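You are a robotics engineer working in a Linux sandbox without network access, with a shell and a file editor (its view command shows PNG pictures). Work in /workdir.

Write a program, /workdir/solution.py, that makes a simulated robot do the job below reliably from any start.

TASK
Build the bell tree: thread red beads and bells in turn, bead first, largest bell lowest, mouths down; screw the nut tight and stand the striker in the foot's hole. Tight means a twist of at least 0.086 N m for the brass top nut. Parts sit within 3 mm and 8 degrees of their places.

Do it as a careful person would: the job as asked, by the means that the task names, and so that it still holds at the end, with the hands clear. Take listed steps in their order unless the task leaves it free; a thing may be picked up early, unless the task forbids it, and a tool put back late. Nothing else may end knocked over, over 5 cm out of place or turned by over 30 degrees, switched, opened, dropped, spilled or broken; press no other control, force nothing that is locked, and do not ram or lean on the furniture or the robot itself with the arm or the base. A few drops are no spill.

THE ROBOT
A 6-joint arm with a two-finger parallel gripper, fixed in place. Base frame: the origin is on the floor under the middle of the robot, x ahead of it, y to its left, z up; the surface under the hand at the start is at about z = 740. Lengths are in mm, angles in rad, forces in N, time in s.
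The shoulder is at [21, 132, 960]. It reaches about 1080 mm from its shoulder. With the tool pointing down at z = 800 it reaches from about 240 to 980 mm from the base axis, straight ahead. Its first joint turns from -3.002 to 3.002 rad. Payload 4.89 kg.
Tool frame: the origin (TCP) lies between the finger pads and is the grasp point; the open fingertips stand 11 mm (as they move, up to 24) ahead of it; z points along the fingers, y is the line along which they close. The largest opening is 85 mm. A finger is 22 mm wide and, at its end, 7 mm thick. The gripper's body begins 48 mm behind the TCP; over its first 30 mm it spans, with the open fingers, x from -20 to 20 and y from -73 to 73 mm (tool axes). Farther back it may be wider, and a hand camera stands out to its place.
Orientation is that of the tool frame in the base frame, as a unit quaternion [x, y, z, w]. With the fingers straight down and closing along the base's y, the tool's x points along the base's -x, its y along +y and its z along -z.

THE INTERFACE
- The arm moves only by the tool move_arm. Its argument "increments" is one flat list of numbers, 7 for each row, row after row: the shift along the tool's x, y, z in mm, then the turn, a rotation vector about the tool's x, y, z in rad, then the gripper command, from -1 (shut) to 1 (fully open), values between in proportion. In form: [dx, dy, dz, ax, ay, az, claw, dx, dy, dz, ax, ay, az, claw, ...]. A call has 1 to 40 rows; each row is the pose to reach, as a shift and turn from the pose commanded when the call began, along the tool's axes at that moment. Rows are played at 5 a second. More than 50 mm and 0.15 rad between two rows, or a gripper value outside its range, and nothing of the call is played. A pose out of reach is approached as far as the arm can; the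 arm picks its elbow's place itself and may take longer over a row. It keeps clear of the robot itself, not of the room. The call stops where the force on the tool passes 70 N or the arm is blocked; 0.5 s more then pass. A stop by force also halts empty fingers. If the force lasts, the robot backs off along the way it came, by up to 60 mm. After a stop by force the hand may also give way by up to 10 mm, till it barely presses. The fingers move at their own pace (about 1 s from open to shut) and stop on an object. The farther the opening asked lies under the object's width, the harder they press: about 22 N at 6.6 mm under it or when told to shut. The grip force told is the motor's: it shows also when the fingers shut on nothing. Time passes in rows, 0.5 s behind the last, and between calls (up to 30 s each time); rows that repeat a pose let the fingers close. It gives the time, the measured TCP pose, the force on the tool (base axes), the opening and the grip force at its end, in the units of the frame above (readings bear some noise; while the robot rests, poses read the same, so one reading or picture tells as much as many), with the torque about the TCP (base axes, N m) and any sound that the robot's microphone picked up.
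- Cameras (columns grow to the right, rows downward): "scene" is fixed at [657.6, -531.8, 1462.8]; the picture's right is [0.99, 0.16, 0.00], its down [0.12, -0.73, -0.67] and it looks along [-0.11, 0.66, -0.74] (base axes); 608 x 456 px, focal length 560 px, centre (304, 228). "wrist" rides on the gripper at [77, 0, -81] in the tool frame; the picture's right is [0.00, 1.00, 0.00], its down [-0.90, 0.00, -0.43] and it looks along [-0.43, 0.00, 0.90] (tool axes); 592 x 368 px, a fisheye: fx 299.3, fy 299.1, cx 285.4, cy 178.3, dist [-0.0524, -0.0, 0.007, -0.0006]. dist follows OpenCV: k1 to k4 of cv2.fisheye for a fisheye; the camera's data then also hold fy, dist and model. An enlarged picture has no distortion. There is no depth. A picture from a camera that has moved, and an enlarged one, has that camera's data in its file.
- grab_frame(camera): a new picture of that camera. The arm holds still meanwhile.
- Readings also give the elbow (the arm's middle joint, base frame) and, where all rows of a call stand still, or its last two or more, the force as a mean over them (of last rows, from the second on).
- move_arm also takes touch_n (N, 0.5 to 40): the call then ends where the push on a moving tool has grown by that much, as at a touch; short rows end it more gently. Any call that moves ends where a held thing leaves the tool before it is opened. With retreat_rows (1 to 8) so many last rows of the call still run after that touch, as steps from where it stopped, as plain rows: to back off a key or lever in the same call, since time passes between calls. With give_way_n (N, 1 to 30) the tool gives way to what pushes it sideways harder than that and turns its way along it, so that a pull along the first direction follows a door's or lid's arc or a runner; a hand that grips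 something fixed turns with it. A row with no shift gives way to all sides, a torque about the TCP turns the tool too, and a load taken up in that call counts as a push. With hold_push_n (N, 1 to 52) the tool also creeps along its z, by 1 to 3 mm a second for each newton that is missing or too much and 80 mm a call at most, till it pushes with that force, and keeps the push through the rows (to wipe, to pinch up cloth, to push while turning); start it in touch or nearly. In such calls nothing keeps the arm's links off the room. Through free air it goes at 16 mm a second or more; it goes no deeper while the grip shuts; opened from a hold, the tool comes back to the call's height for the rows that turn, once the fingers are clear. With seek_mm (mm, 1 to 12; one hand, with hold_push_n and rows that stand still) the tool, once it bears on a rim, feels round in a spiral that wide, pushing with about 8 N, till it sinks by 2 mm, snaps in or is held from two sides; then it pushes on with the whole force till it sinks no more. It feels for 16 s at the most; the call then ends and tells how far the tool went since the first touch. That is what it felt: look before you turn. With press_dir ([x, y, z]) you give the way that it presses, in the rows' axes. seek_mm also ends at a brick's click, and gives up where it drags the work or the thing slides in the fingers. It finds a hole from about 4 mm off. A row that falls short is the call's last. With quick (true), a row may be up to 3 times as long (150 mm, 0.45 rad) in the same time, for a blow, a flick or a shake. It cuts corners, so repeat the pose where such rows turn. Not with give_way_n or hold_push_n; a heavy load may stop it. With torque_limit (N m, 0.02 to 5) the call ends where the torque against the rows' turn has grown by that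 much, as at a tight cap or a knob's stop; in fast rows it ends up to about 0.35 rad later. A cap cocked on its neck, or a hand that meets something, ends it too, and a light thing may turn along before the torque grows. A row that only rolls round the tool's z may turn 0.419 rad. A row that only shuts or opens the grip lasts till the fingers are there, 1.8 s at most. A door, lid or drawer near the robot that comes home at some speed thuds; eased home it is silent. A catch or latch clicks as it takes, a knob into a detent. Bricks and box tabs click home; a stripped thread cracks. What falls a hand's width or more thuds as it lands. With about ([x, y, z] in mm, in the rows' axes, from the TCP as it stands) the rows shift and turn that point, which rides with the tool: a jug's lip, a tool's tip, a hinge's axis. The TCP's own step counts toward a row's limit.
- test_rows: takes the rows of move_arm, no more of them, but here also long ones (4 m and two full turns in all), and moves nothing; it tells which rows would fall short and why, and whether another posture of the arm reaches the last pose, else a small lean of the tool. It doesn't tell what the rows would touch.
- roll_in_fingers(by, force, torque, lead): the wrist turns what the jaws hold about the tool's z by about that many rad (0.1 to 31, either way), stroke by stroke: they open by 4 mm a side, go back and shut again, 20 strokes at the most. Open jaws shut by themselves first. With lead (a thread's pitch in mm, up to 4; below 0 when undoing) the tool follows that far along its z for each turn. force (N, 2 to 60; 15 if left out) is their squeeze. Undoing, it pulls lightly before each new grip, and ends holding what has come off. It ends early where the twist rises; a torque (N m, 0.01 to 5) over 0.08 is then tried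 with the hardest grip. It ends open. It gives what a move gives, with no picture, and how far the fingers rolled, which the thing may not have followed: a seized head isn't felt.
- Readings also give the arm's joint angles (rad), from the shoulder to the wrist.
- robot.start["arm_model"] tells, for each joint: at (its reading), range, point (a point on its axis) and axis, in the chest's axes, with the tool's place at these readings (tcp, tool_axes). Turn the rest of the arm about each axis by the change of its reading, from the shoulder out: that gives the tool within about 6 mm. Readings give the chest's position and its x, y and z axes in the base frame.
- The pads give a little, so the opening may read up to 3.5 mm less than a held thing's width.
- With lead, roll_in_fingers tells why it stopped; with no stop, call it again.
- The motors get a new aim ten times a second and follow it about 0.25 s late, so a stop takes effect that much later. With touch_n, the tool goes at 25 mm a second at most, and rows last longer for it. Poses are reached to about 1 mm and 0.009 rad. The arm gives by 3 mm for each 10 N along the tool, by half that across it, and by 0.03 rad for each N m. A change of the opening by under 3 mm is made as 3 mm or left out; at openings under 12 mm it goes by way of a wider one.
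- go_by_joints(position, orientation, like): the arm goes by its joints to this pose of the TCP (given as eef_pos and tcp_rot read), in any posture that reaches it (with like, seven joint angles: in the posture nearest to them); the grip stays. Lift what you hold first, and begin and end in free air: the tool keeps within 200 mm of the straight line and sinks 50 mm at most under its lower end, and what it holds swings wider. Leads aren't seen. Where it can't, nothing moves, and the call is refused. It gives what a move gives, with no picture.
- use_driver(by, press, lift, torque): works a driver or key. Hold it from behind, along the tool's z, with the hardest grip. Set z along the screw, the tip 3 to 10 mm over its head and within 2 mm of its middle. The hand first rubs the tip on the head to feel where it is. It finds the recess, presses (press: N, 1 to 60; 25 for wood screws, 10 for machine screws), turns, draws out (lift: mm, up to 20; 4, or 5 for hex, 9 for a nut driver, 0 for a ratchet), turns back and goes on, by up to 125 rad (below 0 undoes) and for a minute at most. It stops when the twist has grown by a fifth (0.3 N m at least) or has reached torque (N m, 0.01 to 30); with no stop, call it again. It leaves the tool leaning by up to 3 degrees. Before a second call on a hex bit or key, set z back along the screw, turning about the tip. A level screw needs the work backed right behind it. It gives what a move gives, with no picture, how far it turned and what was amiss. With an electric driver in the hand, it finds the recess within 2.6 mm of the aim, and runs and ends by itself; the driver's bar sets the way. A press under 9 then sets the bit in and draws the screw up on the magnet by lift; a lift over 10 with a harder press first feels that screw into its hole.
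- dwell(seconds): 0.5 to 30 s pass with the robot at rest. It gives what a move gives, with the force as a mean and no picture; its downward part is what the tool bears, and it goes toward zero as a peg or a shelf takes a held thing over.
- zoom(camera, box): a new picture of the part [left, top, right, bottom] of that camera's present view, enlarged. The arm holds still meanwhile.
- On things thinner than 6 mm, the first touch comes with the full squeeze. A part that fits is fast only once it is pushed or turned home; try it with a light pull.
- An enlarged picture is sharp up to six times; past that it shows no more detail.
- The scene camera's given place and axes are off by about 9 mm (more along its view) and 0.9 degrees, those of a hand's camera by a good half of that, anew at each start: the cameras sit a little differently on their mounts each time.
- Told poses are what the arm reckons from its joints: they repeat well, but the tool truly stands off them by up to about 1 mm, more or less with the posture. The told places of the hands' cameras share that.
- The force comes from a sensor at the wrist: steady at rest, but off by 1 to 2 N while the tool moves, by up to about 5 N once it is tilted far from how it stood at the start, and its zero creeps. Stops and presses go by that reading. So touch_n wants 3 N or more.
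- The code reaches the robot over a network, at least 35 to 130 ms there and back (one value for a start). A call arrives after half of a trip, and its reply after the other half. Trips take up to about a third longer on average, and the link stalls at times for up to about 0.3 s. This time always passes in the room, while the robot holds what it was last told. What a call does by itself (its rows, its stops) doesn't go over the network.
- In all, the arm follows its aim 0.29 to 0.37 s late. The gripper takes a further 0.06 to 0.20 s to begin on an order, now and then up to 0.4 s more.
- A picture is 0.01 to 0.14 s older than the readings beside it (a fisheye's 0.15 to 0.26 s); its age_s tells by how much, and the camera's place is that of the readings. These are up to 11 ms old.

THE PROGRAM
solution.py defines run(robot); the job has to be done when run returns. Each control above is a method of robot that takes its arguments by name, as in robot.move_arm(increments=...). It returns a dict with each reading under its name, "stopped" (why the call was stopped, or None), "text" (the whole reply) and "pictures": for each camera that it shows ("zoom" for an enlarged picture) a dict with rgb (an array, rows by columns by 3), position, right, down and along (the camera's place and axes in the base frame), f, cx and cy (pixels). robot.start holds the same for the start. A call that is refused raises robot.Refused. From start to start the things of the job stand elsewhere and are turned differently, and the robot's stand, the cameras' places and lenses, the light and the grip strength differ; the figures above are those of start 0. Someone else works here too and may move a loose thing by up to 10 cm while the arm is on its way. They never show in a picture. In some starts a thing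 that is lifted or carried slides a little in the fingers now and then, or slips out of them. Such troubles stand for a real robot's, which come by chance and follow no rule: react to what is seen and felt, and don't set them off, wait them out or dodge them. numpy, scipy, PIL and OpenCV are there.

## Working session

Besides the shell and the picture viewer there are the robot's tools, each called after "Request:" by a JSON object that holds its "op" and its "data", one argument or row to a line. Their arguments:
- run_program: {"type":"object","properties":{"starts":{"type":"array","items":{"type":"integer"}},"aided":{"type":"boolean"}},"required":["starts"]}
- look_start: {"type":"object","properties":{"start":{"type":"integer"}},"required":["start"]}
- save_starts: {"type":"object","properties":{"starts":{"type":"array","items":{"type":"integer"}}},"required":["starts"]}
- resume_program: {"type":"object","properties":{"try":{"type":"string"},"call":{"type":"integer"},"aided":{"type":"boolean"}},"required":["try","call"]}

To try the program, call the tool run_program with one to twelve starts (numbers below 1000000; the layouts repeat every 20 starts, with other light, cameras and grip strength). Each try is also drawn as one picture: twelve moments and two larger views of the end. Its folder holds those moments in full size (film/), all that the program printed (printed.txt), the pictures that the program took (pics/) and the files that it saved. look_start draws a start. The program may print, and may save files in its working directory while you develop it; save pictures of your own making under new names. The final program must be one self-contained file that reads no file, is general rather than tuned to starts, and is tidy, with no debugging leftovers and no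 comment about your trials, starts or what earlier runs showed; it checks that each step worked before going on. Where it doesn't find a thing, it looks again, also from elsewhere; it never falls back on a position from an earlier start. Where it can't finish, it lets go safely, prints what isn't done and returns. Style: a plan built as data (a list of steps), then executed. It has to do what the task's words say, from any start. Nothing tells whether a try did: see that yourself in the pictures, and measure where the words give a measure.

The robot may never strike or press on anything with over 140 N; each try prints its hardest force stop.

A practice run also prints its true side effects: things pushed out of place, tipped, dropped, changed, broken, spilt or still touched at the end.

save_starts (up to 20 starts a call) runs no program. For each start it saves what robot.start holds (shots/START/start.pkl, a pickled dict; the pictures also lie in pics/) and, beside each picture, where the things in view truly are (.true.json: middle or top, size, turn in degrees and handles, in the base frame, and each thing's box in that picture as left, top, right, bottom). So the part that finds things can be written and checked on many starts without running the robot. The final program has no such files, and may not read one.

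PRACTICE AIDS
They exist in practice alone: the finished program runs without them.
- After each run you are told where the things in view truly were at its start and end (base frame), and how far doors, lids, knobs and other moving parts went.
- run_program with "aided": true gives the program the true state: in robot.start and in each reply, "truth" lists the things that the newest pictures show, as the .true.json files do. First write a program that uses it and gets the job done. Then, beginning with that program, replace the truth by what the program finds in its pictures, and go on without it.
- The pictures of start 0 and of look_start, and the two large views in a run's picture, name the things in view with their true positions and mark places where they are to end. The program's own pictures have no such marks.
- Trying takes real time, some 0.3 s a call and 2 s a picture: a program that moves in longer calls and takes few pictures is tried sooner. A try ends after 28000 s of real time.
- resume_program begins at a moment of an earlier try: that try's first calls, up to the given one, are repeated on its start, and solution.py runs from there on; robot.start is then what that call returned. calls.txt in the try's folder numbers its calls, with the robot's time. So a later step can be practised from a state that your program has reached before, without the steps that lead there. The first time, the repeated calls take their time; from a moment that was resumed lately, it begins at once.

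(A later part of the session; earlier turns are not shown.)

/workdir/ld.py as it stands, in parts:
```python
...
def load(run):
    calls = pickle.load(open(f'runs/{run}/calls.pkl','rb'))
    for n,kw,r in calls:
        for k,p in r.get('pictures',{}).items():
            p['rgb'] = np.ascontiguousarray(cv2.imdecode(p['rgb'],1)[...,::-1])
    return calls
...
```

```bash
cd /workdir; sed -n 1,420p src/d_job.py
```

```text
# ---------------------------------------------------------------- the job

STATION = 30.0      # this far beyond the rod, the camera sees both the stand and a held part
INSPECTION = -60.0  # from here it sees the stack aslant
SUPPORTS = (BOARD_HEIGHT, 0.0, FOOT_HEIGHT)  # what a part may rest on, as heights over the table


def working_leans(kind):
    """The least, the best and the greatest lean of the tool at which a part is put in its place."""
    if kind is STRIKER:
        return 0.25, 0.3, 1.1  # the lean keeps the gripper clear of the tree
    return (-0.04, 0.0, 0.04) if kind is NUT else (-0.35, 0.0, 0.35)


def grasp_place(part, yaw, lean):
    """Where the TCP goes so that the fingertips just clear the part's lower end and what it rests on."""
    axes = attitude(yaw, lean)
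    askew = min(abs(upright_lean(part.axis @ axes)), -LEAN_RANGE[0])
    tips = part.base + part.axis * (78 if part.kind is STRIKER else 2.2 + FINGER_WIDTH / 2 * np.sin(askew))
    tips[2] = max(tips[2], part.bottom + 2.2 + FINGER_WIDTH / 2 * abs(np.sin(lean)))
    return tips - finger_reach(part.kind.grip_width) * axes[:, 2]


class Job:
    def __init__(self, robot):
        self.robot, self.arm = robot, Arm(robot)
        self.foot = None     # where the rod stands on the foot
        self.table_z = TABLE_Z
        self.facing = 0.0    # the direction from the robot to the stand
        self.marks = None    # the foot's speckles, and where the rod stood among them
        self.parts = []      # the loose parts as last seen
        self.stack = []      # what is on the rod, from the bottom up
        self.taken = None    # the part that was taken last, as it lay
        self.origin = None   # the pose at which it was taken
        self.vacant = []     # level spots from which bells have been taken
        self.survey_first = None  # where a part was last lost on the way
        self.hole = None     # from the rod to the striker's hole
        self.attempt = 0     # how often the present step has been tried before
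        self.nut_rise = np.inf  # how far over its seat the nut was last seen
        self.nut_tight = False

    # -- getting about

    @property
    def tip(self):
        return self.foot + ROD_LENGTH * UP

    @property
    def clear_z(self):
        """The height at which the hand, and what it holds, pass over the rod."""
        hang = np.linalg.norm(self.arm.held.base) if self.arm.held else 0
        return self.table_z + FOOT_HEIGHT + ROD_LENGTH + 21 + max(hang, 27)

    def travel(self, goal, yaw=None, lean=0.0, opening=None):
        """Go up, across and down to a pose: over the loose parts, and over the rod where the way leads past it."""
        arm, high = self.arm, self.clear_z
        low = high - 108
        berth = 125 + 200 * max(abs(lean) - 0.3, abs(arm.lean) - 0.3, 0)
        start, end = (level(point, max(point[2], low)) for point in (arm.goal, goal))
        near = [point for point in np.linspace(start, end, 41)
                if point[2] < high - 1 and (self.foot is None or gap(point, self.foot) < berth)]
        way = [start, end]
        if near:
            way[1:1] = [level(point, high) for point, stop in ((near[0], start), (near[-1], end)) if stop[2] < high - 1]
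        while len(way) > 2 and gap(way[1], start) < 1:
            way.pop(0)
        if way[0][2] > arm.goal[2] + 1:
            arm.go(way[0])
        for point in way[1:]:
            arm.go(point, yaw=self.facing if yaw is None else yaw, lean=lean, opening=opening)
        if goal[2] < end[2] - 0.5:
            arm.go(goal)

    def best_pose(self, options, opening, part):
        """Of (position, yaw, lean, merit), the pose of most merit that is in reach and clear of all but this part."""
        others = [other for other in self.parts + self.stack if gap(other.middle, part.middle) > 12]
        columns = np.array([(*other.middle[:2], other.surface()[:, 2].max(), other.kind.radius) for other in others]
                           + [(*self.foot, FOOT_RADIUS), (*self.tip, ROD_RADIUS)])

        def room(position, yaw, lean):
            axes = attitude(yaw, lean)
            centres, radii = self.arm.spheres(position, axes, opening)
            apart = centres[:, None] - columns[:, :3]
            beside = np.hypot(apart[..., 0], apart[..., 1]) - columns[:, 3]
            distances = np.hypot(np.maximum(beside, 0), np.maximum(apart[..., 2], 0)).min(1) - radii
            over_boards = (centres[:, 2] - radii - self.table_z - BOARD_HEIGHT)[radii > 20]
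            return min(*distances, *over_boards, 6) - self.arm.overreach(position + 115 * UP, axes)

        best = max(options, key=lambda option: room(*option[:3]) + option[3], default=None)
        DBG('  pose', best and (best[1] - self.facing, best[2], room(*best[:3])))
        if best is None or room(*best[:3]) < -7:
            raise Trouble(f"there is no room for the hand at the {part.kind.name}")
        return best[:3]

    def yaws(self, preferred):
        """Yaws that the wrist can take, each with its merit."""
        return [(yaw, np.cos(yaw - preferred)) for yaw in self.facing + np.linspace(-2.1, 2.1, 43)]

    def scene(self):
        picture = self.robot.grab_frame(camera="scene")["pictures"]["scene"]
        return View(picture, white_balance(picture["rgb"]))

    # -- the stand

    def find_stand(self):
        arm, z = self.arm, self.table_z + FOOT_HEIGHT
        self.foot = None
        hint = find_rod(self.scene(), z, [300, 0], 950)
        spots = [] if hint is None else [hint]
        spots += [radius * heading(a) for a in (0, 0.45, -0.45, 0.9, -0.9, 1.35, -1.35) for radius in (550, 780)]
        for spot in spots:
            self.facing = bearing(spot)
            self.travel(arm.within_reach(level(spot - 30 * heading(self.facing), self.clear_z + 60)), opening=FULL_OPENING)
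            self.foot = find_rod(arm.look(circle(level(spot, z), 200)), z, spot, 220)
            if self.foot is not None:
                self.facing = bearing(self.foot)
                return
        raise Trouble("the stand isn't seen")

    def look_at_stand(self, reach=FOOT_RADIUS + 4):
        return self.arm.look([*circle(self.foot, reach), *circle(self.tip, 15)])

    def measure_stand(self):
        """Find the stand, and use it to calibrate the hand camera."""
        self.find_stand()
        arm, ahead, left = self.arm, heading(self.facing), heading(self.facing + np.pi / 2)
        poses = [(0, 0, 50, 0), (0, 0, 50, 1.6), (0, 0, 50, 0.8), (0, 0, 50, -0.8), (0, 0, 50, -1.6),
                 (20, 0, 120, 0), (-30, 50, 50, 0), (-30, -50, 50, 0), (-85, 0, -50, 0)]
        pictures = []
        for forward, sideways, height, turn in poses:
            self.travel(arm.within_reach(self.tip + forward * ahead + sideways * left + height * UP), self.facing + turn)
            pictures.append(self.look_at_stand().picture)
        result = calibrate(pictures, arm.gains, self.foot)
        if result is None or result[2] > 0.7:
            raise Trouble("the pictures of the stand disagree")
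        arm.mount_error, self.foot[2] = result[:2]
        self.sight_rod()
        # One finger's end touches the rod's tip: that ties the camera's heights to the fingertips.
        arm.go(self.tip + 3.5 * left + (finger_reach(0) + 22) * UP, opening=0, pause=4)
        if not arm.lower(self.tip[2] + finger_reach(0) - 20, step=1.0, force=3.0):
            raise Trouble("the rod's tip wasn't felt")
        rise = arm.position[2] - finger_reach(0) - self.tip[2]
        arm.mount_error = arm.mount_error + np.r_[View(pictures[0]).axes.T @ (rise * UP), 0, 0, 0]
        self.foot[2] += rise
        self.table_z = self.foot[2] - FOOT_HEIGHT
        self.sight_rod()
        DBG('calib', arm.mount_error.round(4).tolist(), result[2], 'rise', rise, 'foot', self.foot)

    def sight_rod(self):
        """Measure the rod's tip, and note the foot's speckles, by which the stand is followed from now on."""
        self.travel(level(self.foot, self.clear_z), opening=60)
        view = self.look_at_stand()
        foot = find_rod(view, self.foot[2], self.foot, 40)
        outline = None if foot is None else end_outline(view, "brass", foot + ROD_LENGTH * UP, UP)
        tip = outline and fit(Part(ROD_TIP, foot + ROD_LENGTH * UP), [outline], LEVEL)
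        if not tip or tip.misfit > 0.4:
            raise Trouble("the rod's tip isn't seen")
        DBG('tip', tip.base, tip.misfit)
        self.foot = level(tip.base, self.foot[2])
        self.marks = speckles(view, self.foot, FOOT_RADIUS - 5), self.foot

    def track_stand(self, reach=FOOT_RADIUS - 5):
        """Measure the stand's place anew. Returns the picture and how far the stand has moved, inf if it isn't seen."""
        view = self.look_at_stand(reach + 9)
        match = match_speckles(self.marks[0], speckles(view, self.foot, reach))
        if match is None:
            DBG('stand not matched')
            return view, np.inf
        motion = cv2.estimateAffinePartial2D(match[0][:, :2].copy(), match[1][:, :2].copy())[0]
        shift = level(motion @ [*self.marks[1][:2], 1] - self.foot[:2], 0)
        DBG('track', shift, len(match[0]))
        self.foot = self.foot + shift
        for part in self.stack:
            part.base = part.base + shift
        return view, np.linalg.norm(shift)

    def face_stand(self, forward, lean=0.0, opening=None):
        """Go to a place over the stand, and follow the stand if it has been moved. Returns the picture from there."""
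        detours = [(60, 0), (160, 0), (-40, 0), (60, 120), (60, -120), (60, 0)]
        for _ in range(4):
            self.travel(level(self.foot + forward * heading(self.facing), self.clear_z), lean=lean, opening=opening)
            view, shift = self.track_stand()
            if shift < 3:
                return view
            while shift == np.inf and detours:
                ahead, left = detours.pop(0)
                spot = self.foot + ahead * heading(self.facing) + left * heading(self.facing + np.pi / 2)
                self.travel(self.arm.within_reach(level(spot, self.clear_z + 50)))
                shift = self.track_stand(200)[1]
        raise Trouble("the stand isn't seen at rest")

    # -- loose parts

    def note(self, part):
        self.forget(part)
        self.parts.append(part)

    def forget(self, part):
        self.parts = [other for other in self.parts if gap(other.middle, part.middle) > 15]

    def recognise(self, view):
        """The loose parts in a picture: lying as noted before, or else taken to stand upright on a board."""
        z, parts = self.table_z + BOARD_HEIGHT, []
        tree = np.linspace(self.foot, self.seat(BEAD).base, 30)
        for colour in COLOURS:
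            for outline in outlines(view, colour, view.scale(view.point(view.size / 2, z))):
                if np.linalg.norm(view.pixel(tree) - outline.middle, axis=1).min() < 22 * view.scale(self.foot):
                    continue
                guesses = [standing(kind, view.point(outline.middle, z + (kind.height - kind.sunk) / 2), z)
                           for kind in KINDS if kind.colour == colour]
                guess = min(guesses, key=lambda guess: np.abs(outline.errors(guess)).mean())
                noted = [part for part in self.parts if part.kind.colour == colour and gap(part.middle, guess.middle) < 25]
                part = min((fit(part, [outline], LEVEL) for part in [guess, *noted]), key=lambda part: part.misfit)
                if part.misfit < 0.3 * part.kind.height:
                    parts.append(part if part.misfit < 2 else Part(guess.kind, guess.base, UP, part.seen, part.misfit))
        return parts

    def take_in(self, spot, reach):
        """Look at what lies within reach of a spot, and note it."""
        spot = level(spot, self.table_z + BOARD_HEIGHT)
        view = self.arm.look([*circle(spot, reach + 25), *circle(spot + 60 * UP, 25)])
        seen = [part for part in self.recognise(view) if gap(part.middle, spot) < reach]
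        self.parts = [part for part in self.parts if gap(part.middle, spot) >= reach]
        for part in seen:
            self.note(part)
        DBG('survey', spot, [(p.kind.name, p.base.round().tolist(), round(p.misfit, 2)) for p in seen])
        return seen

    def survey(self, spot):
        self.travel(self.arm.within_reach(level(spot, self.clear_z + 40)), opening=FULL_OPENING)
        self.take_in(spot, 135)

    def search_spots(self, colour):
        """Where to look for a part: where the scene camera shows its colour, then all round the stand."""
        if self.survey_first is not None:
            yield self.survey_first
        view = self.scene()
        _, _, stats, middles = cv2.connectedComponentsWithStats(view.mask(colour))
        places = view.point(middles, self.table_z + BOARD_HEIGHT + 10)
        hints = [place for place, area in zip(places, stats[:, cv2.CC_STAT_AREA])
                 if 90 < gap(place, self.foot) < 450 and 60 < area / view.scale(place) ** 2 < 4000]
        while hints:
            group = max(([b for b in hints if gap(a, b) < 115] for a in hints), key=len)
            yield (np.min(group, 0) + np.max(group, 0)) / 2
            hints = [hint for hint in hints if not any(hint is member for member in group)]
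        for spot in [*circle(self.foot, 170, 7), *circle(self.foot, 360, 12)]:
            if gap(spot, self.arm.shoulder) > 330 and self.arm.overreach(spot) < 60:
                yield spot

    def examine(self, rough, kind):
        """Look at a doubtful part from four sides; if it is of this kind, note how it lies."""
        arm, middle, seen = self.arm, level(rough.middle, self.table_z + BOARD_HEIGHT + 5), []
        for forward, sideways in ((50, 0), (0, 130), (-70, 0), (0, -130)):
            spot = middle + forward * heading(self.facing) + sideways * heading(self.facing + np.pi / 2)
            self.travel(arm.within_reach(level(spot, self.clear_z)), opening=FULL_OPENING)
            view = arm.look(circle(middle, kind.radius + kind.height))
            found = [(gap(view.point(outline.middle, middle[2]), middle), outline)
                     for outline in outlines(view, kind.colour, view.scale(middle))]
            seen += [outline for off, outline in sorted(found, key=lambda pair: pair[0])[:1] if off < 30]
        part = fit_any_pose(kind, middle, seen) if len(seen) >= 3 else None
        DBG('examined', kind.name, len(seen), part and (part.middle, part.axis, part.bottom, part.misfit))
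        if part is None or part.misfit > 1.5 * kind.tolerance:
            return
        axis = part.axis
        if kind is BEAD and axis @ (UP + unit(level(part.middle - self.foot, 0)) / 5) < 0:
            axis = -axis  # its ends are alike; lying, it is best taken from the side away from the rod
        axis = axis if axis[2] < 0.99 else UP
        part = Part(kind, part.middle - axis * kind.height / 2, axis)
        sag = min((self.table_z + height - part.bottom for height in SUPPORTS), key=abs)
        part.base[2] += sag if abs(sag) < 4 else 0
        self.forget(rough)
        self.note(part)

    def grasp_attitude(self, part):
        """The yaw and lean for taking a part."""
        least, best, greatest = working_leans(part.kind)
        yaws = self.yaws(self.facing + (0, 0, 0.8, -0.8, 1.6, -1.6)[self.attempt % 6])
        if part.tumbled:
            centre = bearing(part.middle) - 0.25  # the middle of the last joint's range
            turns = (bearing(part.axis) - centre + np.array([0, np.pi])) % (2 * np.pi) - np.pi
            yaws = [(centre + turn, 0) for turn in turns if abs(turn) < 2.8]
        options = []
        for yaw, merit in yaws:
            for lean in 0.15 * (np.arange(-6, 5) if part.tumbled else np.arange(-2, 3)):
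                needed = upright_lean(part.axis @ attitude(yaw, lean))
                if part.kind is not STRIKER or least < needed < greatest:
                    beyond = abs(needed - np.clip(needed, *LEAN_RANGE))
                    options.append((grasp_place(part, yaw, lean), yaw, lean, merit - 8 * abs(needed - best) - 20 * beyond))
        return self.best_pose(options, part.kind.grip_width + 20, part)[1:]

    def approach(self, part, kind, tolerance):
        """Come down on a noted part, looking three times. Returns it if it is of this kind and rests there."""
        arm, seen = self.arm, []
        for height in (115, 50, 24):
            yaw, lean = self.grasp_attitude(part) if len(seen) < 2 else (arm.yaw, arm.lean)
            place, opening = grasp_place(part, yaw, lean) + height * UP, part.kind.grip_width + 20
            if seen and np.allclose((yaw, lean), (arm.yaw, arm.lean), atol=0.25):
                arm.go(place, yaw=yaw, lean=lean, opening=opening)
            else:
                self.travel(place, yaw, lean, opening + 6)
            if seen:
                view = arm.look(part.surface(14))
                found = [outline for outline in outlines(view, kind.colour, view.scale(part.middle))
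                         if np.abs(outline.errors(part)).mean() < (4 if len(seen) == 1 else 1.5)]
            else:
                found = [other.seen[0] for other in self.take_in(part.middle, 80)
                         if other.kind.colour == kind.colour and gap(other.middle, part.middle) < 15]
            if not found:
                DBG('not there', kind.name, height)
                self.survey(part.middle)
                return None
            seen.append(found[0])
            part = self.identify(part, seen)
            self.note(part)
            DBG('  look', part.kind.name, part.base, part.misfit)
            if len(seen) > 1 and (part.kind is not kind or part.misfit > tolerance):
                DBG('not it', part.kind.name, part.base, part.misfit)
                return None
        return part

    def identify(self, rough, seen):
        """The part that fits these outlines best; an upright one may be of another size and stand higher or lower."""
        if rough.kind is STRIKER or rough.tumbled or len(seen) == 1:
            return fit(rough, seen[-2:], LEVEL)
        heights = SUPPORTS if gap(rough.base, self.foot) < FOOT_RADIUS else SUPPORTS[:2]
        fits = [fit(standing(kind, rough.base, self.table_z + height), seen, LEVEL)
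                for kind in KINDS if kind.colour == rough.kind.colour for height in heights]
        return min(fits, key=lambda part: part.misfit)

    def locate(self, kind):
        """Find a part of this kind and end with the open fingers just over it."""
        spots, approached, examined = self.search_spots(kind.colour), [], []

        def visits(places, part):
            return sum(gap(part.middle, place) < 15 for place in places)

        def tolerance(part):
            return 2 * kind.tolerance if visits(examined, part) else kind.tolerance if self.attempt < 3 else 0

        while len(approached) < 12:
            alike = [part for part in self.parts if part.kind.colour == kind.colour]
            alike.sort(key=lambda part: (part.kind is not kind, part.tumbled, gap(part.base, self.foot)))
            likely = [part for part in alike if part.misfit < tolerance(part) and abs(part.kind.radius - kind.radius) < 3
                      and visits(approached, part) < (3 if part.kind is kind else 1)]
            doubtful = [part for part in alike if part.misfit >= tolerance(part) and abs(part.kind.radius - kind.radius) < 9
                        and not visits(examined, part)]
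            if likely and (likely[0].kind is kind or not doubtful):
                approached.append(likely[0].middle)
                found = self.approach(likely[0], kind, tolerance(likely[0]))
                if found:
                    return found
            elif doubtful:
                examined.append(doubtful[0].middle)
                self.examine(doubtful[0], kind)
            elif (spot := next(spots, None)) is not None:
                self.survey(spot)
            else:
                break
        raise Trouble(f"no {kind.name} is found")

    # -- handling

    def grasp(self, part):
        """Take the part that the fingers are over."""
        arm, kind = self.arm, part.kind
        place = grasp_place(part, arm.yaw, arm.lean)
        if arm.move(place, step=5, touch_n=5) and arm.position[2] > place[2] + 4:
            raise Trouble("the fingers met something")
        arm.grip(0)
        DBG('  width', arm.width)
        if not arm.holds(kind, slack=2.6):
            raise Trouble(f"the fingers didn't close on the {kind.name}")
        held = arm.to_tool(part)
        arm.held = Part(kind, held.base * [1, 0, 1], unit(held.axis * [1, 0, 1]))
        self.taken, self.origin = part, (place, arm.yaw, arm.lean)
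        if kind in BELLS and not part.tumbled and gap(part.base, self.foot) > 125:
            self.vacant.append(part.base)
        arm.go(arm.goal + 20 * UP, step=10)

    def set_upright(self):
        """Stand the held part on a vacant spot, or where it lay, to take it again with a better hold."""
        arm, taken = self.arm, self.taken
        self.forget(taken)
        spots = [spot for spot in self.vacant
                 if all(gap(spot, part.middle) > part.kind.radius + taken.kind.radius + 20 for part in self.parts)]
        spot = min(spots or [level(taken.middle, taken.bottom)], key=lambda spot: gap(spot, arm.shoulder))
        part, lean = standing(taken.kind, spot, spot[2]), np.clip(arm.held_lean, *LEAN_RANGE)
        options = [(spot - attitude(yaw, lean) @ arm.held.base, yaw, lean, merit) for yaw, merit in self.yaws(arm.yaw)]
        place, yaw, lean = self.best_pose(options, taken.kind.grip_width + 16, part)
        self.note(part)
        self.travel(place + 35 * UP, yaw, lean)
        arm.lower(place[2] - 2, step=2.5, force=4)
        arm.release()

    def pick(self, kind):
        """Take a part so that it can be put in its place."""
        least, _, greatest = working_leans(kind)
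        for _ in range(4):
            self.grasp(self.locate(kind))
            if least < self.arm.held_lean < greatest:
                return
            DBG('setting upright', self.arm.held_lean)
            self.set_upright()
        raise Trouble(f"the {kind.name} doesn't stay upright")

    def see_held(self):
        """Measure where the part sits in the fingers; it may have slid."""
        arm = self.arm
        guess = arm.from_tool(arm.held)
        if guess.kind is STRIKER:
            outline = end_outline(arm.look(circle(guess.base, 25)), "wood", guess.base, -guess.axis)
            part = outline and Part(STRIKER, fit(Part(STRIKER_TIP, guess.base, -guess.axis), [outline], LEVEL).base)
        else:
            outline = held_outline(arm.look(guess.surface(12)), guess)
            part = outline and fit(guess, [outline])
            DBG('  held', arm.held.base, 'free', part and (arm.to_tool(part).base, part.misfit), 'flat', outline and arm.to_tool(fit(guess, [outline], LEVEL)).base)
            if part and abs(part.base[2] - guess.base[2]) < 1 + 18 / guess.kind.radius:
                part = fit(guess, [outline], LEVEL)
```

```bash
cd /workdir; sed -n 420,650p src/d_job.py; cat src/y_scen.py src/z_dev.py
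```

```text
                part = fit(guess, [outline], LEVEL)
        if not part:
            raise Trouble(f"the {guess.kind.name} isn't seen in the fingers")
        DBG('  held', arm.to_tool(part).base)
        arm.held = arm.to_tool(part)

    def held_offset(self):
        """From the TCP to the held part's lower end."""
        return attitude(self.arm.yaw, self.arm.lean) @ self.arm.held.base

    def depth_in(self, mouth):
        """How far the held part's lower end is below a point."""
        return mouth[2] - self.arm.position[2] - self.held_offset()[2]

    def feed(self, mouth, least, most, step=2.5, force=7):
        """Lower the held part onto the rod or into a hole, by least to most mm; feel round where it bears too early."""
        for attempt in range(3):
            if attempt == 2:
                self.arm.move(pause=2, hold_push_n=5, seek_mm=4)
            self.arm.lower(mouth[2] - self.held_offset()[2] - most, step, force)
            DBG('  ok fed' if self.depth_in(mouth) >= least else '  TOUCH at', self.depth_in(mouth))
            if self.depth_in(mouth) >= least:
                return
        raise Trouble(f"the {self.arm.held.kind.name} doesn't go into its place")

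    def recover(self, on_the_spot):
        """After a trouble: put back what is still held, or set it down on the spot; open the fingers and rise."""
        arm, held = self.arm, self.arm.held
        arm.held = None
        arm.settle()
        arm.adopt_measured()
        if held and arm.holds(held.kind):
            arm.held = held
            place, yaw, lean = self.origin
            if not on_the_spot:
                self.travel(place + 30 * UP, yaw, lean)
            arm.lower(self.table_z, step=3.0, force=5)
            self.note(arm.from_tool(held) if on_the_spot else self.taken)
        elif held and gap(arm.position, self.origin[0]) > 30:
            self.survey_first = arm.position
        arm.release()
        arm.go(arm.within_reach(level(arm.goal, max(arm.goal[2], self.clear_z - 108))))

    # -- the steps

    def seat(self, kind):
        """Where the next part comes to rest on the rod."""
        pairs = len(self.stack) // 2
        return Part(kind, self.foot + (pairs * STACK_PITCH + (STACK_PITCH - kind.height if kind in BELLS else 0)) * UP)

    def bring_to_rod(self):
        self.face_stand(STATION, lean=self.arm.held_lean)
        self.see_held()
        self.arm.go(self.tip - self.held_offset() + 6 * UP, step=15)

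    def thread(self, kind):
        """Carry a part down the rod as far as the gripper's body allows, and let it slide on."""
        arm = self.arm
        self.pick(kind)
        self.bring_to_rod()
        depth = min(PALM - 4 - self.held_offset()[2], self.tip[2] - self.seat(kind).base[2] - 2)
        self.feed(self.tip, depth - 4, depth)
        if self.track_stand()[1] > 4:
            raise Trouble("the stand was moved")
        arm.release()

    def height_error(self, part):
        """How far above this place the top of the stack is seen to sit; inf if no such part is seen there."""
        offset = part.base - self.foot
        view = self.face_stand(INSPECTION, opening=FULL_OPENING)
        part = Part(part.kind, self.foot + offset)
        outline = top_outline(view, part)
        seen = outline and fit(part, [outline], UP)
        DBG('  ok seated' if seen and abs(seen.base[2] - part.base[2]) < 3.5 else 'seated?', part.kind.name, seen and (seen.base[2] - part.base[2], seen.misfit))
        return seen.base[2] - part.base[2] if seen and seen.misfit < 1.5 else np.inf

    def is_threaded(self, kind):
        if abs(self.height_error(self.seat(kind))) > 7:
            return False
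        self.stack.append(self.seat(kind))
        self.forget(self.taken)
        return True

    def reach_round_nut(self, rise):
        """Bring the open fingers round the nut on the rod."""
        place = self.tip + (rise - THREAD_LENGTH + 1 + finger_reach(NUT.grip_width)) * UP
        self.arm.move(place, lean=0, step=3, touch_n=5)

    def screw_nut(self):
        arm = self.arm
        if -3 < self.nut_rise < THREAD_LENGTH + 2:
            # The nut is on the rod but not home: a turn back lets it find the thread anew.
            self.face_stand(0, opening=NUT.grip_width + 12)
            self.reach_round_nut(self.nut_rise)
            arm.roll(-6.3, force=40)
            if arm.holds(NUT):
                arm.lower(arm.goal[2] - 2 * THREAD_LENGTH, step=1.0, force=4)
        else:
            self.pick(NUT)
            self.bring_to_rod()
            self.feed(self.tip, 2.2, THREAD_LENGTH - 2, step=1.0, force=4)
            arm.held = None
        stops = 0
        for by in (6.3, 31, 31, 31, 31, 31, 31):
            stopped = arm.roll(1.5 if stops else by, force=15, torque=NUT_TORQUE)
            DBG('  roll', arm.position[2] - self.tip[2], arm.reading['text'].split('\n')[-3:])
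            stops = stops + 1 if stopped and "twist" in stopped else 0
            if stops == 2:
                break
            if not stopped:
                self.reach_round_nut(0)
        self.nut_tight = stops == 2

    def is_nut_tight(self):
        """Whether the nut is down on its seat, and has withstood the torque twice running."""
        seat = Part(NUT, self.tip - THREAD_LENGTH * UP)
        self.nut_rise = self.height_error(seat)
        if abs(self.nut_rise) > 2.5 or not self.nut_tight:
            return False
        self.stack.append(seat)
        self.forget(self.taken)
        return True

    def find_hole(self, view):
        for outline in outlines(view, "brass", view.scale(self.foot)):
            ring = fit(Part(HOLE_RING, view.point(outline.middle, self.foot[2])), [outline], LEVEL)
            if ring.misfit < 1 and abs(gap(ring.base, self.foot) - HOLE_OFFSET) < 3:
                DBG('hole', ring.base, ring.misfit, gap(ring.base, self.foot))
                return ring.base
        return None

    def stand_striker(self):
        arm = self.arm
        for forward in (STATION, 110, INSPECTION):
            hole = self.find_hole(self.face_stand(forward, opening=FULL_OPENING))
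            if hole is not None:
                break
        else:
            raise Trouble("the foot's hole isn't seen")
        self.hole = hole - self.foot
        self.pick(STRIKER)
        lean = arm.held_lean
        seated = Part(STRIKER, hole - HOLE_DEPTH * UP)
        options = [(seated.base - attitude(yaw, lean) @ arm.held.base, yaw, lean, merit)
                   for yaw, merit in self.yaws(bearing(-self.hole))]
        place, yaw, lean = self.best_pose(options, STRIKER.grip_width + 18, seated)
        beside = place + 80 * unit(self.hole) + (HOLE_DEPTH + 30) * UP
        self.travel(beside, yaw, lean)
        for attempt in range(3):
            self.see_held()
            if self.track_stand()[1] > 3:
                raise Trouble("the stand was moved")
            hole = self.foot + self.hole
            arm.go(hole - self.held_offset() + 20 * UP)
            if not arm.lower(hole[2] - self.held_offset()[2] - 6, step=2.5, force=5) or self.depth_in(hole) > 1 or attempt == 2:
                break
            # It bears on the foot, which shows how far it has slid in the fingers.
            DBG('striker bears', self.depth_in(hole))
            arm.held = arm.to_tool(Part(STRIKER, level(arm.from_tool(arm.held).base, hole[2])))
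            arm.go(level(arm.goal, beside[2]))
            arm.go(beside)
        self.feed(hole, HOLE_DEPTH - 4, HOLE_DEPTH + 12, step=2.0, force=6)
        arm.release()
        arm.go(arm.goal - 50 * arm.axes[:, 2], step=15)

    def is_striker_standing(self):
        if self.hole is None:
            return False
        self.face_stand(INSPECTION, opening=FULL_OPENING)
        head = Part(STRIKER_HEAD, self.foot + self.hole + (STRIKER.height - HOLE_DEPTH) * UP)
        outline = top_outline(self.arm.look(head.surface(20)), head)
        seen = outline and fit(head, [outline], LEVEL)
        DBG('striker', seen and (seen.base - head.base, seen.misfit))
        return bool(seen) and gap(seen.base, head.base) < 8


@dataclass
class Step:
    name: str
    action: object
    check: object = None


def make_plan(job):
    plan = [Step("find and measure the stand", job.measure_stand)]
    for kind in [kind for bell in BELLS for kind in (BEAD, bell)]:
        plan.append(Step(f"thread the {kind.name}", partial(job.thread, kind), partial(job.is_threaded, kind)))
    plan.append(Step("screw the nut tight", job.screw_nut, job.is_nut_tight))
    plan.append(Step("stand the striker in the foot's hole", job.stand_striker, job.is_striker_standing))
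    return plan


def carry_out(job, step, attempts=8):
    """Do a step until its check passes. Returns whether it did."""
    for attempt in range(attempts):
        job.attempt = attempt
        try:
            if attempt and step.check and step.check():
                return True
            step.action()
            if step.check is None or step.check():
                return True
            DBG('CHECK FAILED')
        except (Trouble, job.robot.Refused) as trouble:
            print(f"While trying to {step.name}: {trouble}.")
            DBG('TROUBLE', trouble)
            job.robot.grab_frame(camera="scene"); job.robot.grab_frame(camera="wrist")  # DBG(
            if 'is found' in str(trouble): return False  # DBG(
            for on_the_spot in (False, False, True):
                with suppress(Trouble, job.robot.Refused):
                    job.recover(on_the_spot)
                    break
    return False


def run(robot):
    job = Job(robot)
    plan = make_plan(job)
    for index, step in enumerate(plan):
        DBG('=====', step.name)
        if not carry_out(job, step):
            print("Not done: " + "; ".join(rest.name for rest in plan[index:]) + ".")
            return
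    print("The bell tree is built.")


# ---- development scenarios
_BOARDS = {432.5: (708, 255, -90), 609.5: (731, 201, -95), 446.8: (591, 304, -94), 521.8: (598, 156, -93), 446.0: (708, 205, -90), 435.2: (608, 255, -90)}
_SCEN = {
    432.5: ['lay', 'edge', None, 'table', 'lay', 'lay'],
    609.5: [None, 'edge', 'lay', 'lay', 'drop', 'drop'],
    446.8: ['lay', 'foot', 'foot', 'edge', 'lay', 'lay'],
    521.8: ['drop', 'flip', 'drop', 'foot', 'flip', 'lay'],
    446.0: [None, 'lay', 'drop', 'flip', None, 'drop'],
    435.2: ['drop', 'drop', 'lay', 'drop', 'drop', 'lay'],
}
def _inject(job, how, rng):
    arm = job.arm; kind = arm.held.kind
    DBG('INJECT', how, kind.name)
    ahead, left = heading(job.facing), heading(job.facing + np.pi / 2)
    hang = arm.held.base[2]
    if how == 'edge':
        x, y, a = _BOARDS[job.robot.start['eef_pos'][0]]
        out = heading(np.radians(a - 90)); side = heading(np.radians(a))
        p = np.array([x, y, 0]) + out * (135 + rng.uniform(4, 12)) + side * rng.uniform(-20, 20)
        job.travel(level(p, 758 + hang + 6), job.facing)
    elif how == 'table':
        job.travel(level(job.foot - 200 * ahead, 740 + hang + 6), job.facing)
    elif how == 'foot':
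        job.travel(level(job.foot + 58 * heading(job.facing + rng.uniform(0.5, 2.5)), 766 + hang + 130), job.facing + 1.57)
    elif how in ('lay', 'flip'):
        p = level(job.foot - 215 * ahead + rng.uniform(-60, 60) * left, 740)
        yaw = job.facing + rng.choice([-1, 1]) * rng.uniform(1.2, 1.9)
        job.travel(p + 220 * UP, yaw)
        arm.go(lean=-1.3 if how == 'lay' else -2.3)
        if how == 'lay': arm.go(p + 55 * UP)
    else:
        s = rng.uniform(0.2, 0.75)
        job.travel(level(arm.goal + s * (job.foot - arm.goal), job.clear_z - 30), job.facing)
    held = arm.held
    arm.held = None; arm.grip(arm.width + 16)
    if how in ('lay', 'flip'):
        arm.go(level(arm.goal, 960)); arm.go(lean=0.0)
    arm.held = held
    job.parts = [p for p in job.parts if p.kind is not BEAD]
    raise Trouble('injected slip')
_pick = Job.pick
def _pick2(self, kind):
    _pick(self, kind)
    if self.todo:
        how, self.todo = self.todo, None
        _inject(self, how, self.rng)
Job.pick = _pick2
def _nut(self):
    self.pick(NUT); self.bring_to_rod(); self.recover(False)
def run(robot):
    job = Job(robot); job.rng = np.random.default_rng(int(robot.start['eef_pos'][0]))
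    plan = make_plan(job)
    plan = plan[:5] + [Step('take the nut', partial(_nut, job))] + plan[-1:]
    for step, how in zip(plan, [None] + _SCEN[robot.start['eef_pos'][0]]):
        DBG('=====', step.name); job.todo = how
        if not carry_out(job, step, 4):
            print('FAILED', step.name, how); DBG('FAILED')
            if 'bell' in step.name: job.stack.append(job.seat(BELLS[0])); break


# ---- development wrapper (not part of the final program)
import pickle as _pickle
np.set_printoptions(precision=2, suppress=True, linewidth=250)
_log = open('dbg.txt', 'w')
_calls = []
def DBG(*a):
    print(*[round(float(x), 2) if isinstance(x, (float, np.floating)) else x for x in a], file=_log, flush=True)
class _Spy:
    def __init__(s, robot):
        s._r = robot; s.start = robot.start; s.Refused = robot.Refused; s.n = 0; s.last = robot.start; s.known = []
        _calls.append(('start', {}, s._slim(robot.start)))
    def _slim(s, r):
        r = dict(r)
        r['pictures'] = {k: dict(p, rgb=cv2.imencode('.jpg', p['rgb'][..., ::-1], [cv2.IMWRITE_JPEG_QUALITY, 97, cv2.IMWRITE_JPEG_SAMPLING_FACTOR, cv2.IMWRITE_JPEG_SAMPLING_FACTOR_444])[1]) for k, p in r.get('pictures', {}).items()}
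        return r
    def __getattr__(s, name):
        def call(**kw):
            r = getattr(s._r, name)(**kw); s.n += 1
            _calls.append((name, kw, s._slim(r)))
            if 'eef_pos' in r:
                extra = [x for x in r['text'].split('\n') if x.startswith(('heard', 'stopped', 'the tool went', 'fingers rolled', 'strokes'))]
                DBG(f'      #{s.n}', name[:5], r['t'], r['eef_pos'], 'F', r['contact_force'], 'Mz', r['moment'][2], 'w', r['width'], r['finger_force'], {k: v for k, v in kw.items() if k != 'increments'} or '', '!!' if extra else '', *extra)
            else:
                DBG(f'      #{s.n}', name)
            if 'eef_pos' in r: s.last = r
            for t in r.get('truth', []):
                c = np.array(t['centre']); pos = np.array(s.last['eef_pos']); ax = Rotation.from_quat(s.last['tcp_rot']).as_matrix()
                if s.last['finger_force'] > 10 and s.last['width'] > 5 and np.linalg.norm(c - pos) < (70 if 'striker' in t['name'] else 32) and 'stand' not in t['name'] and 'board' not in t['name']:
                    DBG('    TRUE held', t['name'], (c - pos) @ ax + [0, 0, 48 if 'striker' in t['name'] else 9 if 'nut' in t['name'] else 10], 'tilt', t['tilt'])
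                elif not any(n == t['name'] and np.linalg.norm(c - p) < 2.5 for n, p in s.known):
                    if any(n == t['name'] for n, p in s.known) and s.n > 30: DBG('    TRUE new', t['name'], c, 'tilt', t['tilt'])
                    s.known.append((t['name'], c))
            return r
        return call
_run = run
def run(robot):
    try:
        _run(_Spy(robot))
    finally:
        _pickle.dump(_calls, open('calls.pkl', 'wb'))
```

```bash
cd /workdir; cat ed.py ld.py an.py an2.py; ls runs | tail -30
```

```text
def edit(f,*pairs):
    d=open(f).read()
    for a,b in pairs:
        assert d.count(a)==1,(d.count(a),a)
        d=d.replace(a,b)
    open(f,'w').write(d)
def between(f,a,b):
    d=open(f).read(); i=d.index(a); return d[i:d.index(b,i)]
import pickle, cv2, numpy as np
np.set_printoptions(precision=2, suppress=True, linewidth=220)
def load(run):
    calls = pickle.load(open(f'runs/{run}/calls.pkl','rb'))
    for n,kw,r in calls:
        for k,p in r.get('pictures',{}).items():
            p['rgb'] = np.ascontiguousarray(cv2.imdecode(p['rgb'],1)[...,::-1])
    return calls
def src(g):
    for f in ('a_head','b_vision','c_arm'):
        exec(open(f'/workdir/src/{f}.py').read(), g)
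def tile(ims, cols, size, out):
    ims=[cv2.resize(i,(size,int(size*i.shape[0]/i.shape[1])),interpolation=cv2.INTER_AREA) for i in ims]
    h=max(i.shape[0] for i in ims)
    ims=[np.vstack([i,np.zeros((h-i.shape[0],size,3),np.uint8)]) for i in ims]
    while len(ims)%cols: ims.append(np.zeros_like(ims[0]))
    cv2.imwrite(out, np.vstack([np.hstack(ims[i:i+cols]) for i in range(0,len(ims),cols)])[...,::-1])
import sys,re,numpy as np
for run in sys.argv[1:]:
    print('#####',run)
    step='';shown=True;ref={};last=''
    def out(l):
        global shown
        if not shown: print(step); shown=True
        print(l[:230])
    for l in open(f'runs/{run}/dbg.txt').read().split('\n'):
        if l.startswith('====='): step=l;shown=False;ref={};continue
        m=re.match(r'\s+#(\d+)',l)
        if m: last=m.group(1)
        m=re.match(r'    TRUE held (.*) \[(.*)\] tilt (\d+)',l)
        if m:
            name=m.group(1)
            if not any(w in step for w in name.split() if w not in('chime','brass','red')) : continue
            v=np.array([float(x) for x in m.group(2).split()]+[int(m.group(3))/2])
            if name not in ref: ref[name]=v
            elif np.abs(v-ref[name]).max()>1.9: out(f'   #{last} SLID {name} {ref[name][:3]} -> {v[:3]} tilt {m.group(3)}'); ref[name]=v
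        elif l.startswith('    TRUE new'):
            v=[float(x) for x in re.search(r'\[(.*)\]',l).group(1).split()]
            if v[2]<772 or 'stand' in l or int(l.split()[-1])>3: out(f'   #{last} '+l.strip())
        elif l.startswith('      #'):
            if '!!' in l and 'thud' not in l and 'calibrate' not in step and 'roll_' not in l: out(re.sub(r'; the commanded.*','',l.strip()).replace('the force on the tool changed by as much as was asked','touch'))
        elif l.startswith(('  look','  free','  width','tip','survey','  held','track','  roll','hole','  ok')):
            if l.startswith('track') and np.abs([float(x) for x in re.search(r'\[(.*?)\]',l).group(1).split()]).max()>1: out(l)
        elif l.strip(): out(l)
import sys,re
for run in sys.argv[1:]:
    print('#####',run); on=False; last=''; prev=None
    for l in open(f'runs/{run}/dbg.txt').read().split('\n'):
        m=re.match(r'\s+#(\d+)',l)
        if m: last=m.group(1)
        if l.startswith('====='): on=False; step=l
        if l.startswith('INJECT') or (l.startswith('TROUBLE') and not on): on=True; print(step)
        if not on: continue
        if l.startswith('      #'):
            if '!!' not in l or 'roll_' in l: continue
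            l=re.sub(r'; the commanded.*','',l.strip()).replace('the force on the tool changed by as much as was asked','touch')
            l=re.sub(r' Mz.*!!',' ',l)
        elif l.startswith('    TRUE held'):
            continue
        elif l.startswith(('track','  look','  held','  width','seated?','survey','  ok fed','hole')): continue
        elif l.startswith('  pose'):
            l='  pose '+str([round(float(x),2) for x in re.findall(r'-?\d+\.?\d*(?:e-?\d+)?',l.replace('float64',''))])
            if l==prev: continue
            prev=l
        print(last,l.replace('array','').replace('np.float64','')[:150])
010_start2
010_start3
010_start4
010_start5
010_start6
010_start7
011_start6
011_start7
012_start10
012_start11
012_start12
012_start13
012_start14
012_start15
012_start16
012_start17
012_start18
012_start25
012_start8
012_start9
013_start18
014_start18
015_start16
016_start18
017_start0
017_start18
017_start19
017_start3
017_start4
017_start7
```

```bash
cd /workdir; cp -r src src_v3; python3 -c "
import pickle, numpy as np
np.set_printoptions(precision=2, suppress=True, linewidth=200)
for i in (0,4,7):
    s=pickle.load(open(f'shots/{i}/start.pkl','rb'))
    print({k:v for k,v in s.items() if k not in ('pictures','text','truth','arm_model')})
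    for k,v in s['arm_model'].items(): print(k, np.array(v).tolist() if not isinstance(v,str) else v)
"
```

```text
{'stopped': None, 't': 0.0, 'eef_pos': [432.5, 249.6, 990.1], 'tcp_rot': [0.0, 1.0, 0.0, 0.0], 'contact_force': [0.0, 0.0, 0.0], 'moment': [0.0, 0.0, 0.0], 'width': 85.2, 'finger_force': 0.1, 'joint angles': [0.286, -0.08, 0.0, 2.047, 1.969, 1.571, 0.286], 'elbow': [24.7, -2.9, 1384.0], 'chest position': [-0.0, -0.2, 960.0], 'chest axes': [[1.0, 0.0, 0.0], [0.0, 1.0, 0.0], [0.0, 0.0, 1.0]]}
at [0.28676, -0.07994, 0.0, 2.04762, 1.96821, 1.57062, 0.28693]
range [[-2.96706, 2.96706], [-1.65806, 1.95477], [0.0, 0.0], [0.03491, 2.86234], [-1.15192, 4.76475], [-2.96706, 2.96706], [-3.05433, 3.05433]]
point [[60.0, 0.0, 0.0], [21.0, 132.4, 0.0], [21.0, 132.4, 0.0], [25.5, -2.9, 423.6], [372.2, 99.4, 272.1], [336.3, 221.2, 272.1], [432.3, 249.5, 172.2]]
axis [[0.0, 0.0, 1.0], [-0.2829, 0.9592, 0.0], [0.0, 0.0, 0.0], [-0.2829, 0.9592, 0.0], [0.2829, -0.9592, 0.0], [-0.9592, -0.2829, -0.0006], [0.0006, 0.0003, -1.0]]
slides [False, False, False, False, False, False, False]
tcp [432.4, 249.6, 30.2]
tool_axes [[-1.0, 0.0001, -0.0006], [0.0001, 1.0, 0.0003], [0.0006, 0.0003, -1.0]]
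{'stopped': None, 't': 0.0, 'eef_pos': [446.8, 389.8, 1090.7], 'tcp_rot': [0.0, 1.0, 0.0, 0.0], 'contact_force': [0.0, 0.0, 0.0], 'moment': [0.0, 0.0, 0.0], 'width': 85.3, 'finger_force': 0.1, 'joint angles': [0.543, 0.103, 0.0, 1.595, 1.7, 1.571, 0.543], 'elbow': [94.2, 29.0, 1383.2], 'chest position': [0.1, -0.0, 960.0], 'chest axes': [[1.0, 0.0, 0.0], [0.0, 1.0, 0.0], [0.0, 0.0, 1.0]]}
at [0.5428, 0.10332, 0.0, 1.59558, 1.69908, 1.57097, 0.5428]
range [[-2.96706, 2.96706], [-1.65806, 1.95477], [0.0, 0.0], [0.03491, 2.86234], [-1.15192, 4.76475], [-2.96706, 2.96706], [-3.05433, 3.05433]]
point [[60.0, 0.0, 0.0], [-11.3, 118.2, 0.0], [-11.3, 118.2, 0.0], [93.9, 28.6, 422.7], [426.8, 229.5, 372.7], [361.2, 338.2, 372.7], [446.9, 389.9, 272.7]]
axis [[0.0, 0.0, 1.0], [-0.5165, 0.8563, 0.0], [0.0, 0.0, 0.0], [-0.5165, 0.8563, 0.0], [0.5165, -0.8563, 0.0], [-0.8563, -0.5165, -0.0003], [0.0004, 0.0, -1.0]]
slides [False, False, False, False, False, False, False]
tcp [446.9, 389.9, 130.7]
tool_axes [[-1.0, -0.0001, -0.0004], [-0.0001, 1.0, 0.0], [0.0004, 0.0, -1.0]]
{'stopped': None, 't': 0.0, 'eef_pos': [521.8, 232.9, 988.4], 'tcp_rot': [0.001, 1.0, 0.0, 0.0], 'contact_force': [0.0, 0.0, 0.0], 'moment': [0.0, 0.0, 0.0], 'width': 85.3, 'finger_force': 0.1, 'joint angles': [0.204, 0.091, 0.0, 1.88, 1.97, 1.571, 0.206], 'elbow': [96.0, 15.0, 1383.1], 'chest position': [0.1, -0.1, 960.0], 'chest axes': [[1.0, 0.0, 0.0], [0.0, 1.0, 0.0], [0.0, 0.0, 1.0]]}
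at [0.20473, 0.09111, 0.0, 1.87989, 1.9703, 1.57062, 0.2056]
range [[-2.96706, 2.96706], [-1.65806, 1.95477], [0.0, 0.0], [0.03491, 2.86234], [-1.15192, 4.76475], [-2.96706, 2.96706], [-3.05433, 3.05433]]
point [[60.0, 0.0, 0.0], [31.9, 135.1, 0.0], [31.9, 135.1, 0.0], [96.4, 14.7, 423.2], [449.9, 88.1, 270.5], [424.1, 212.5, 270.5], [521.9, 232.8, 170.4]]
axis [[0.0, 0.0, 1.0], [-0.2033, 0.9791, 0.0], [0.0, 0.0, 0.0], [-0.2033, 0.9791, 0.0], [0.2033, -0.9791, 0.0], [-0.9791, -0.2033, 0.0008], [-0.0008, 0.0001, -1.0]]
slides [False, False, False, False, False, False, False]
tcp [521.8, 232.8, 28.4]
tool_axes [[-1.0, 0.0009, 0.0008], [0.0009, 1.0, 0.0001], [-0.0008, 0.0001, -1.0]]
```

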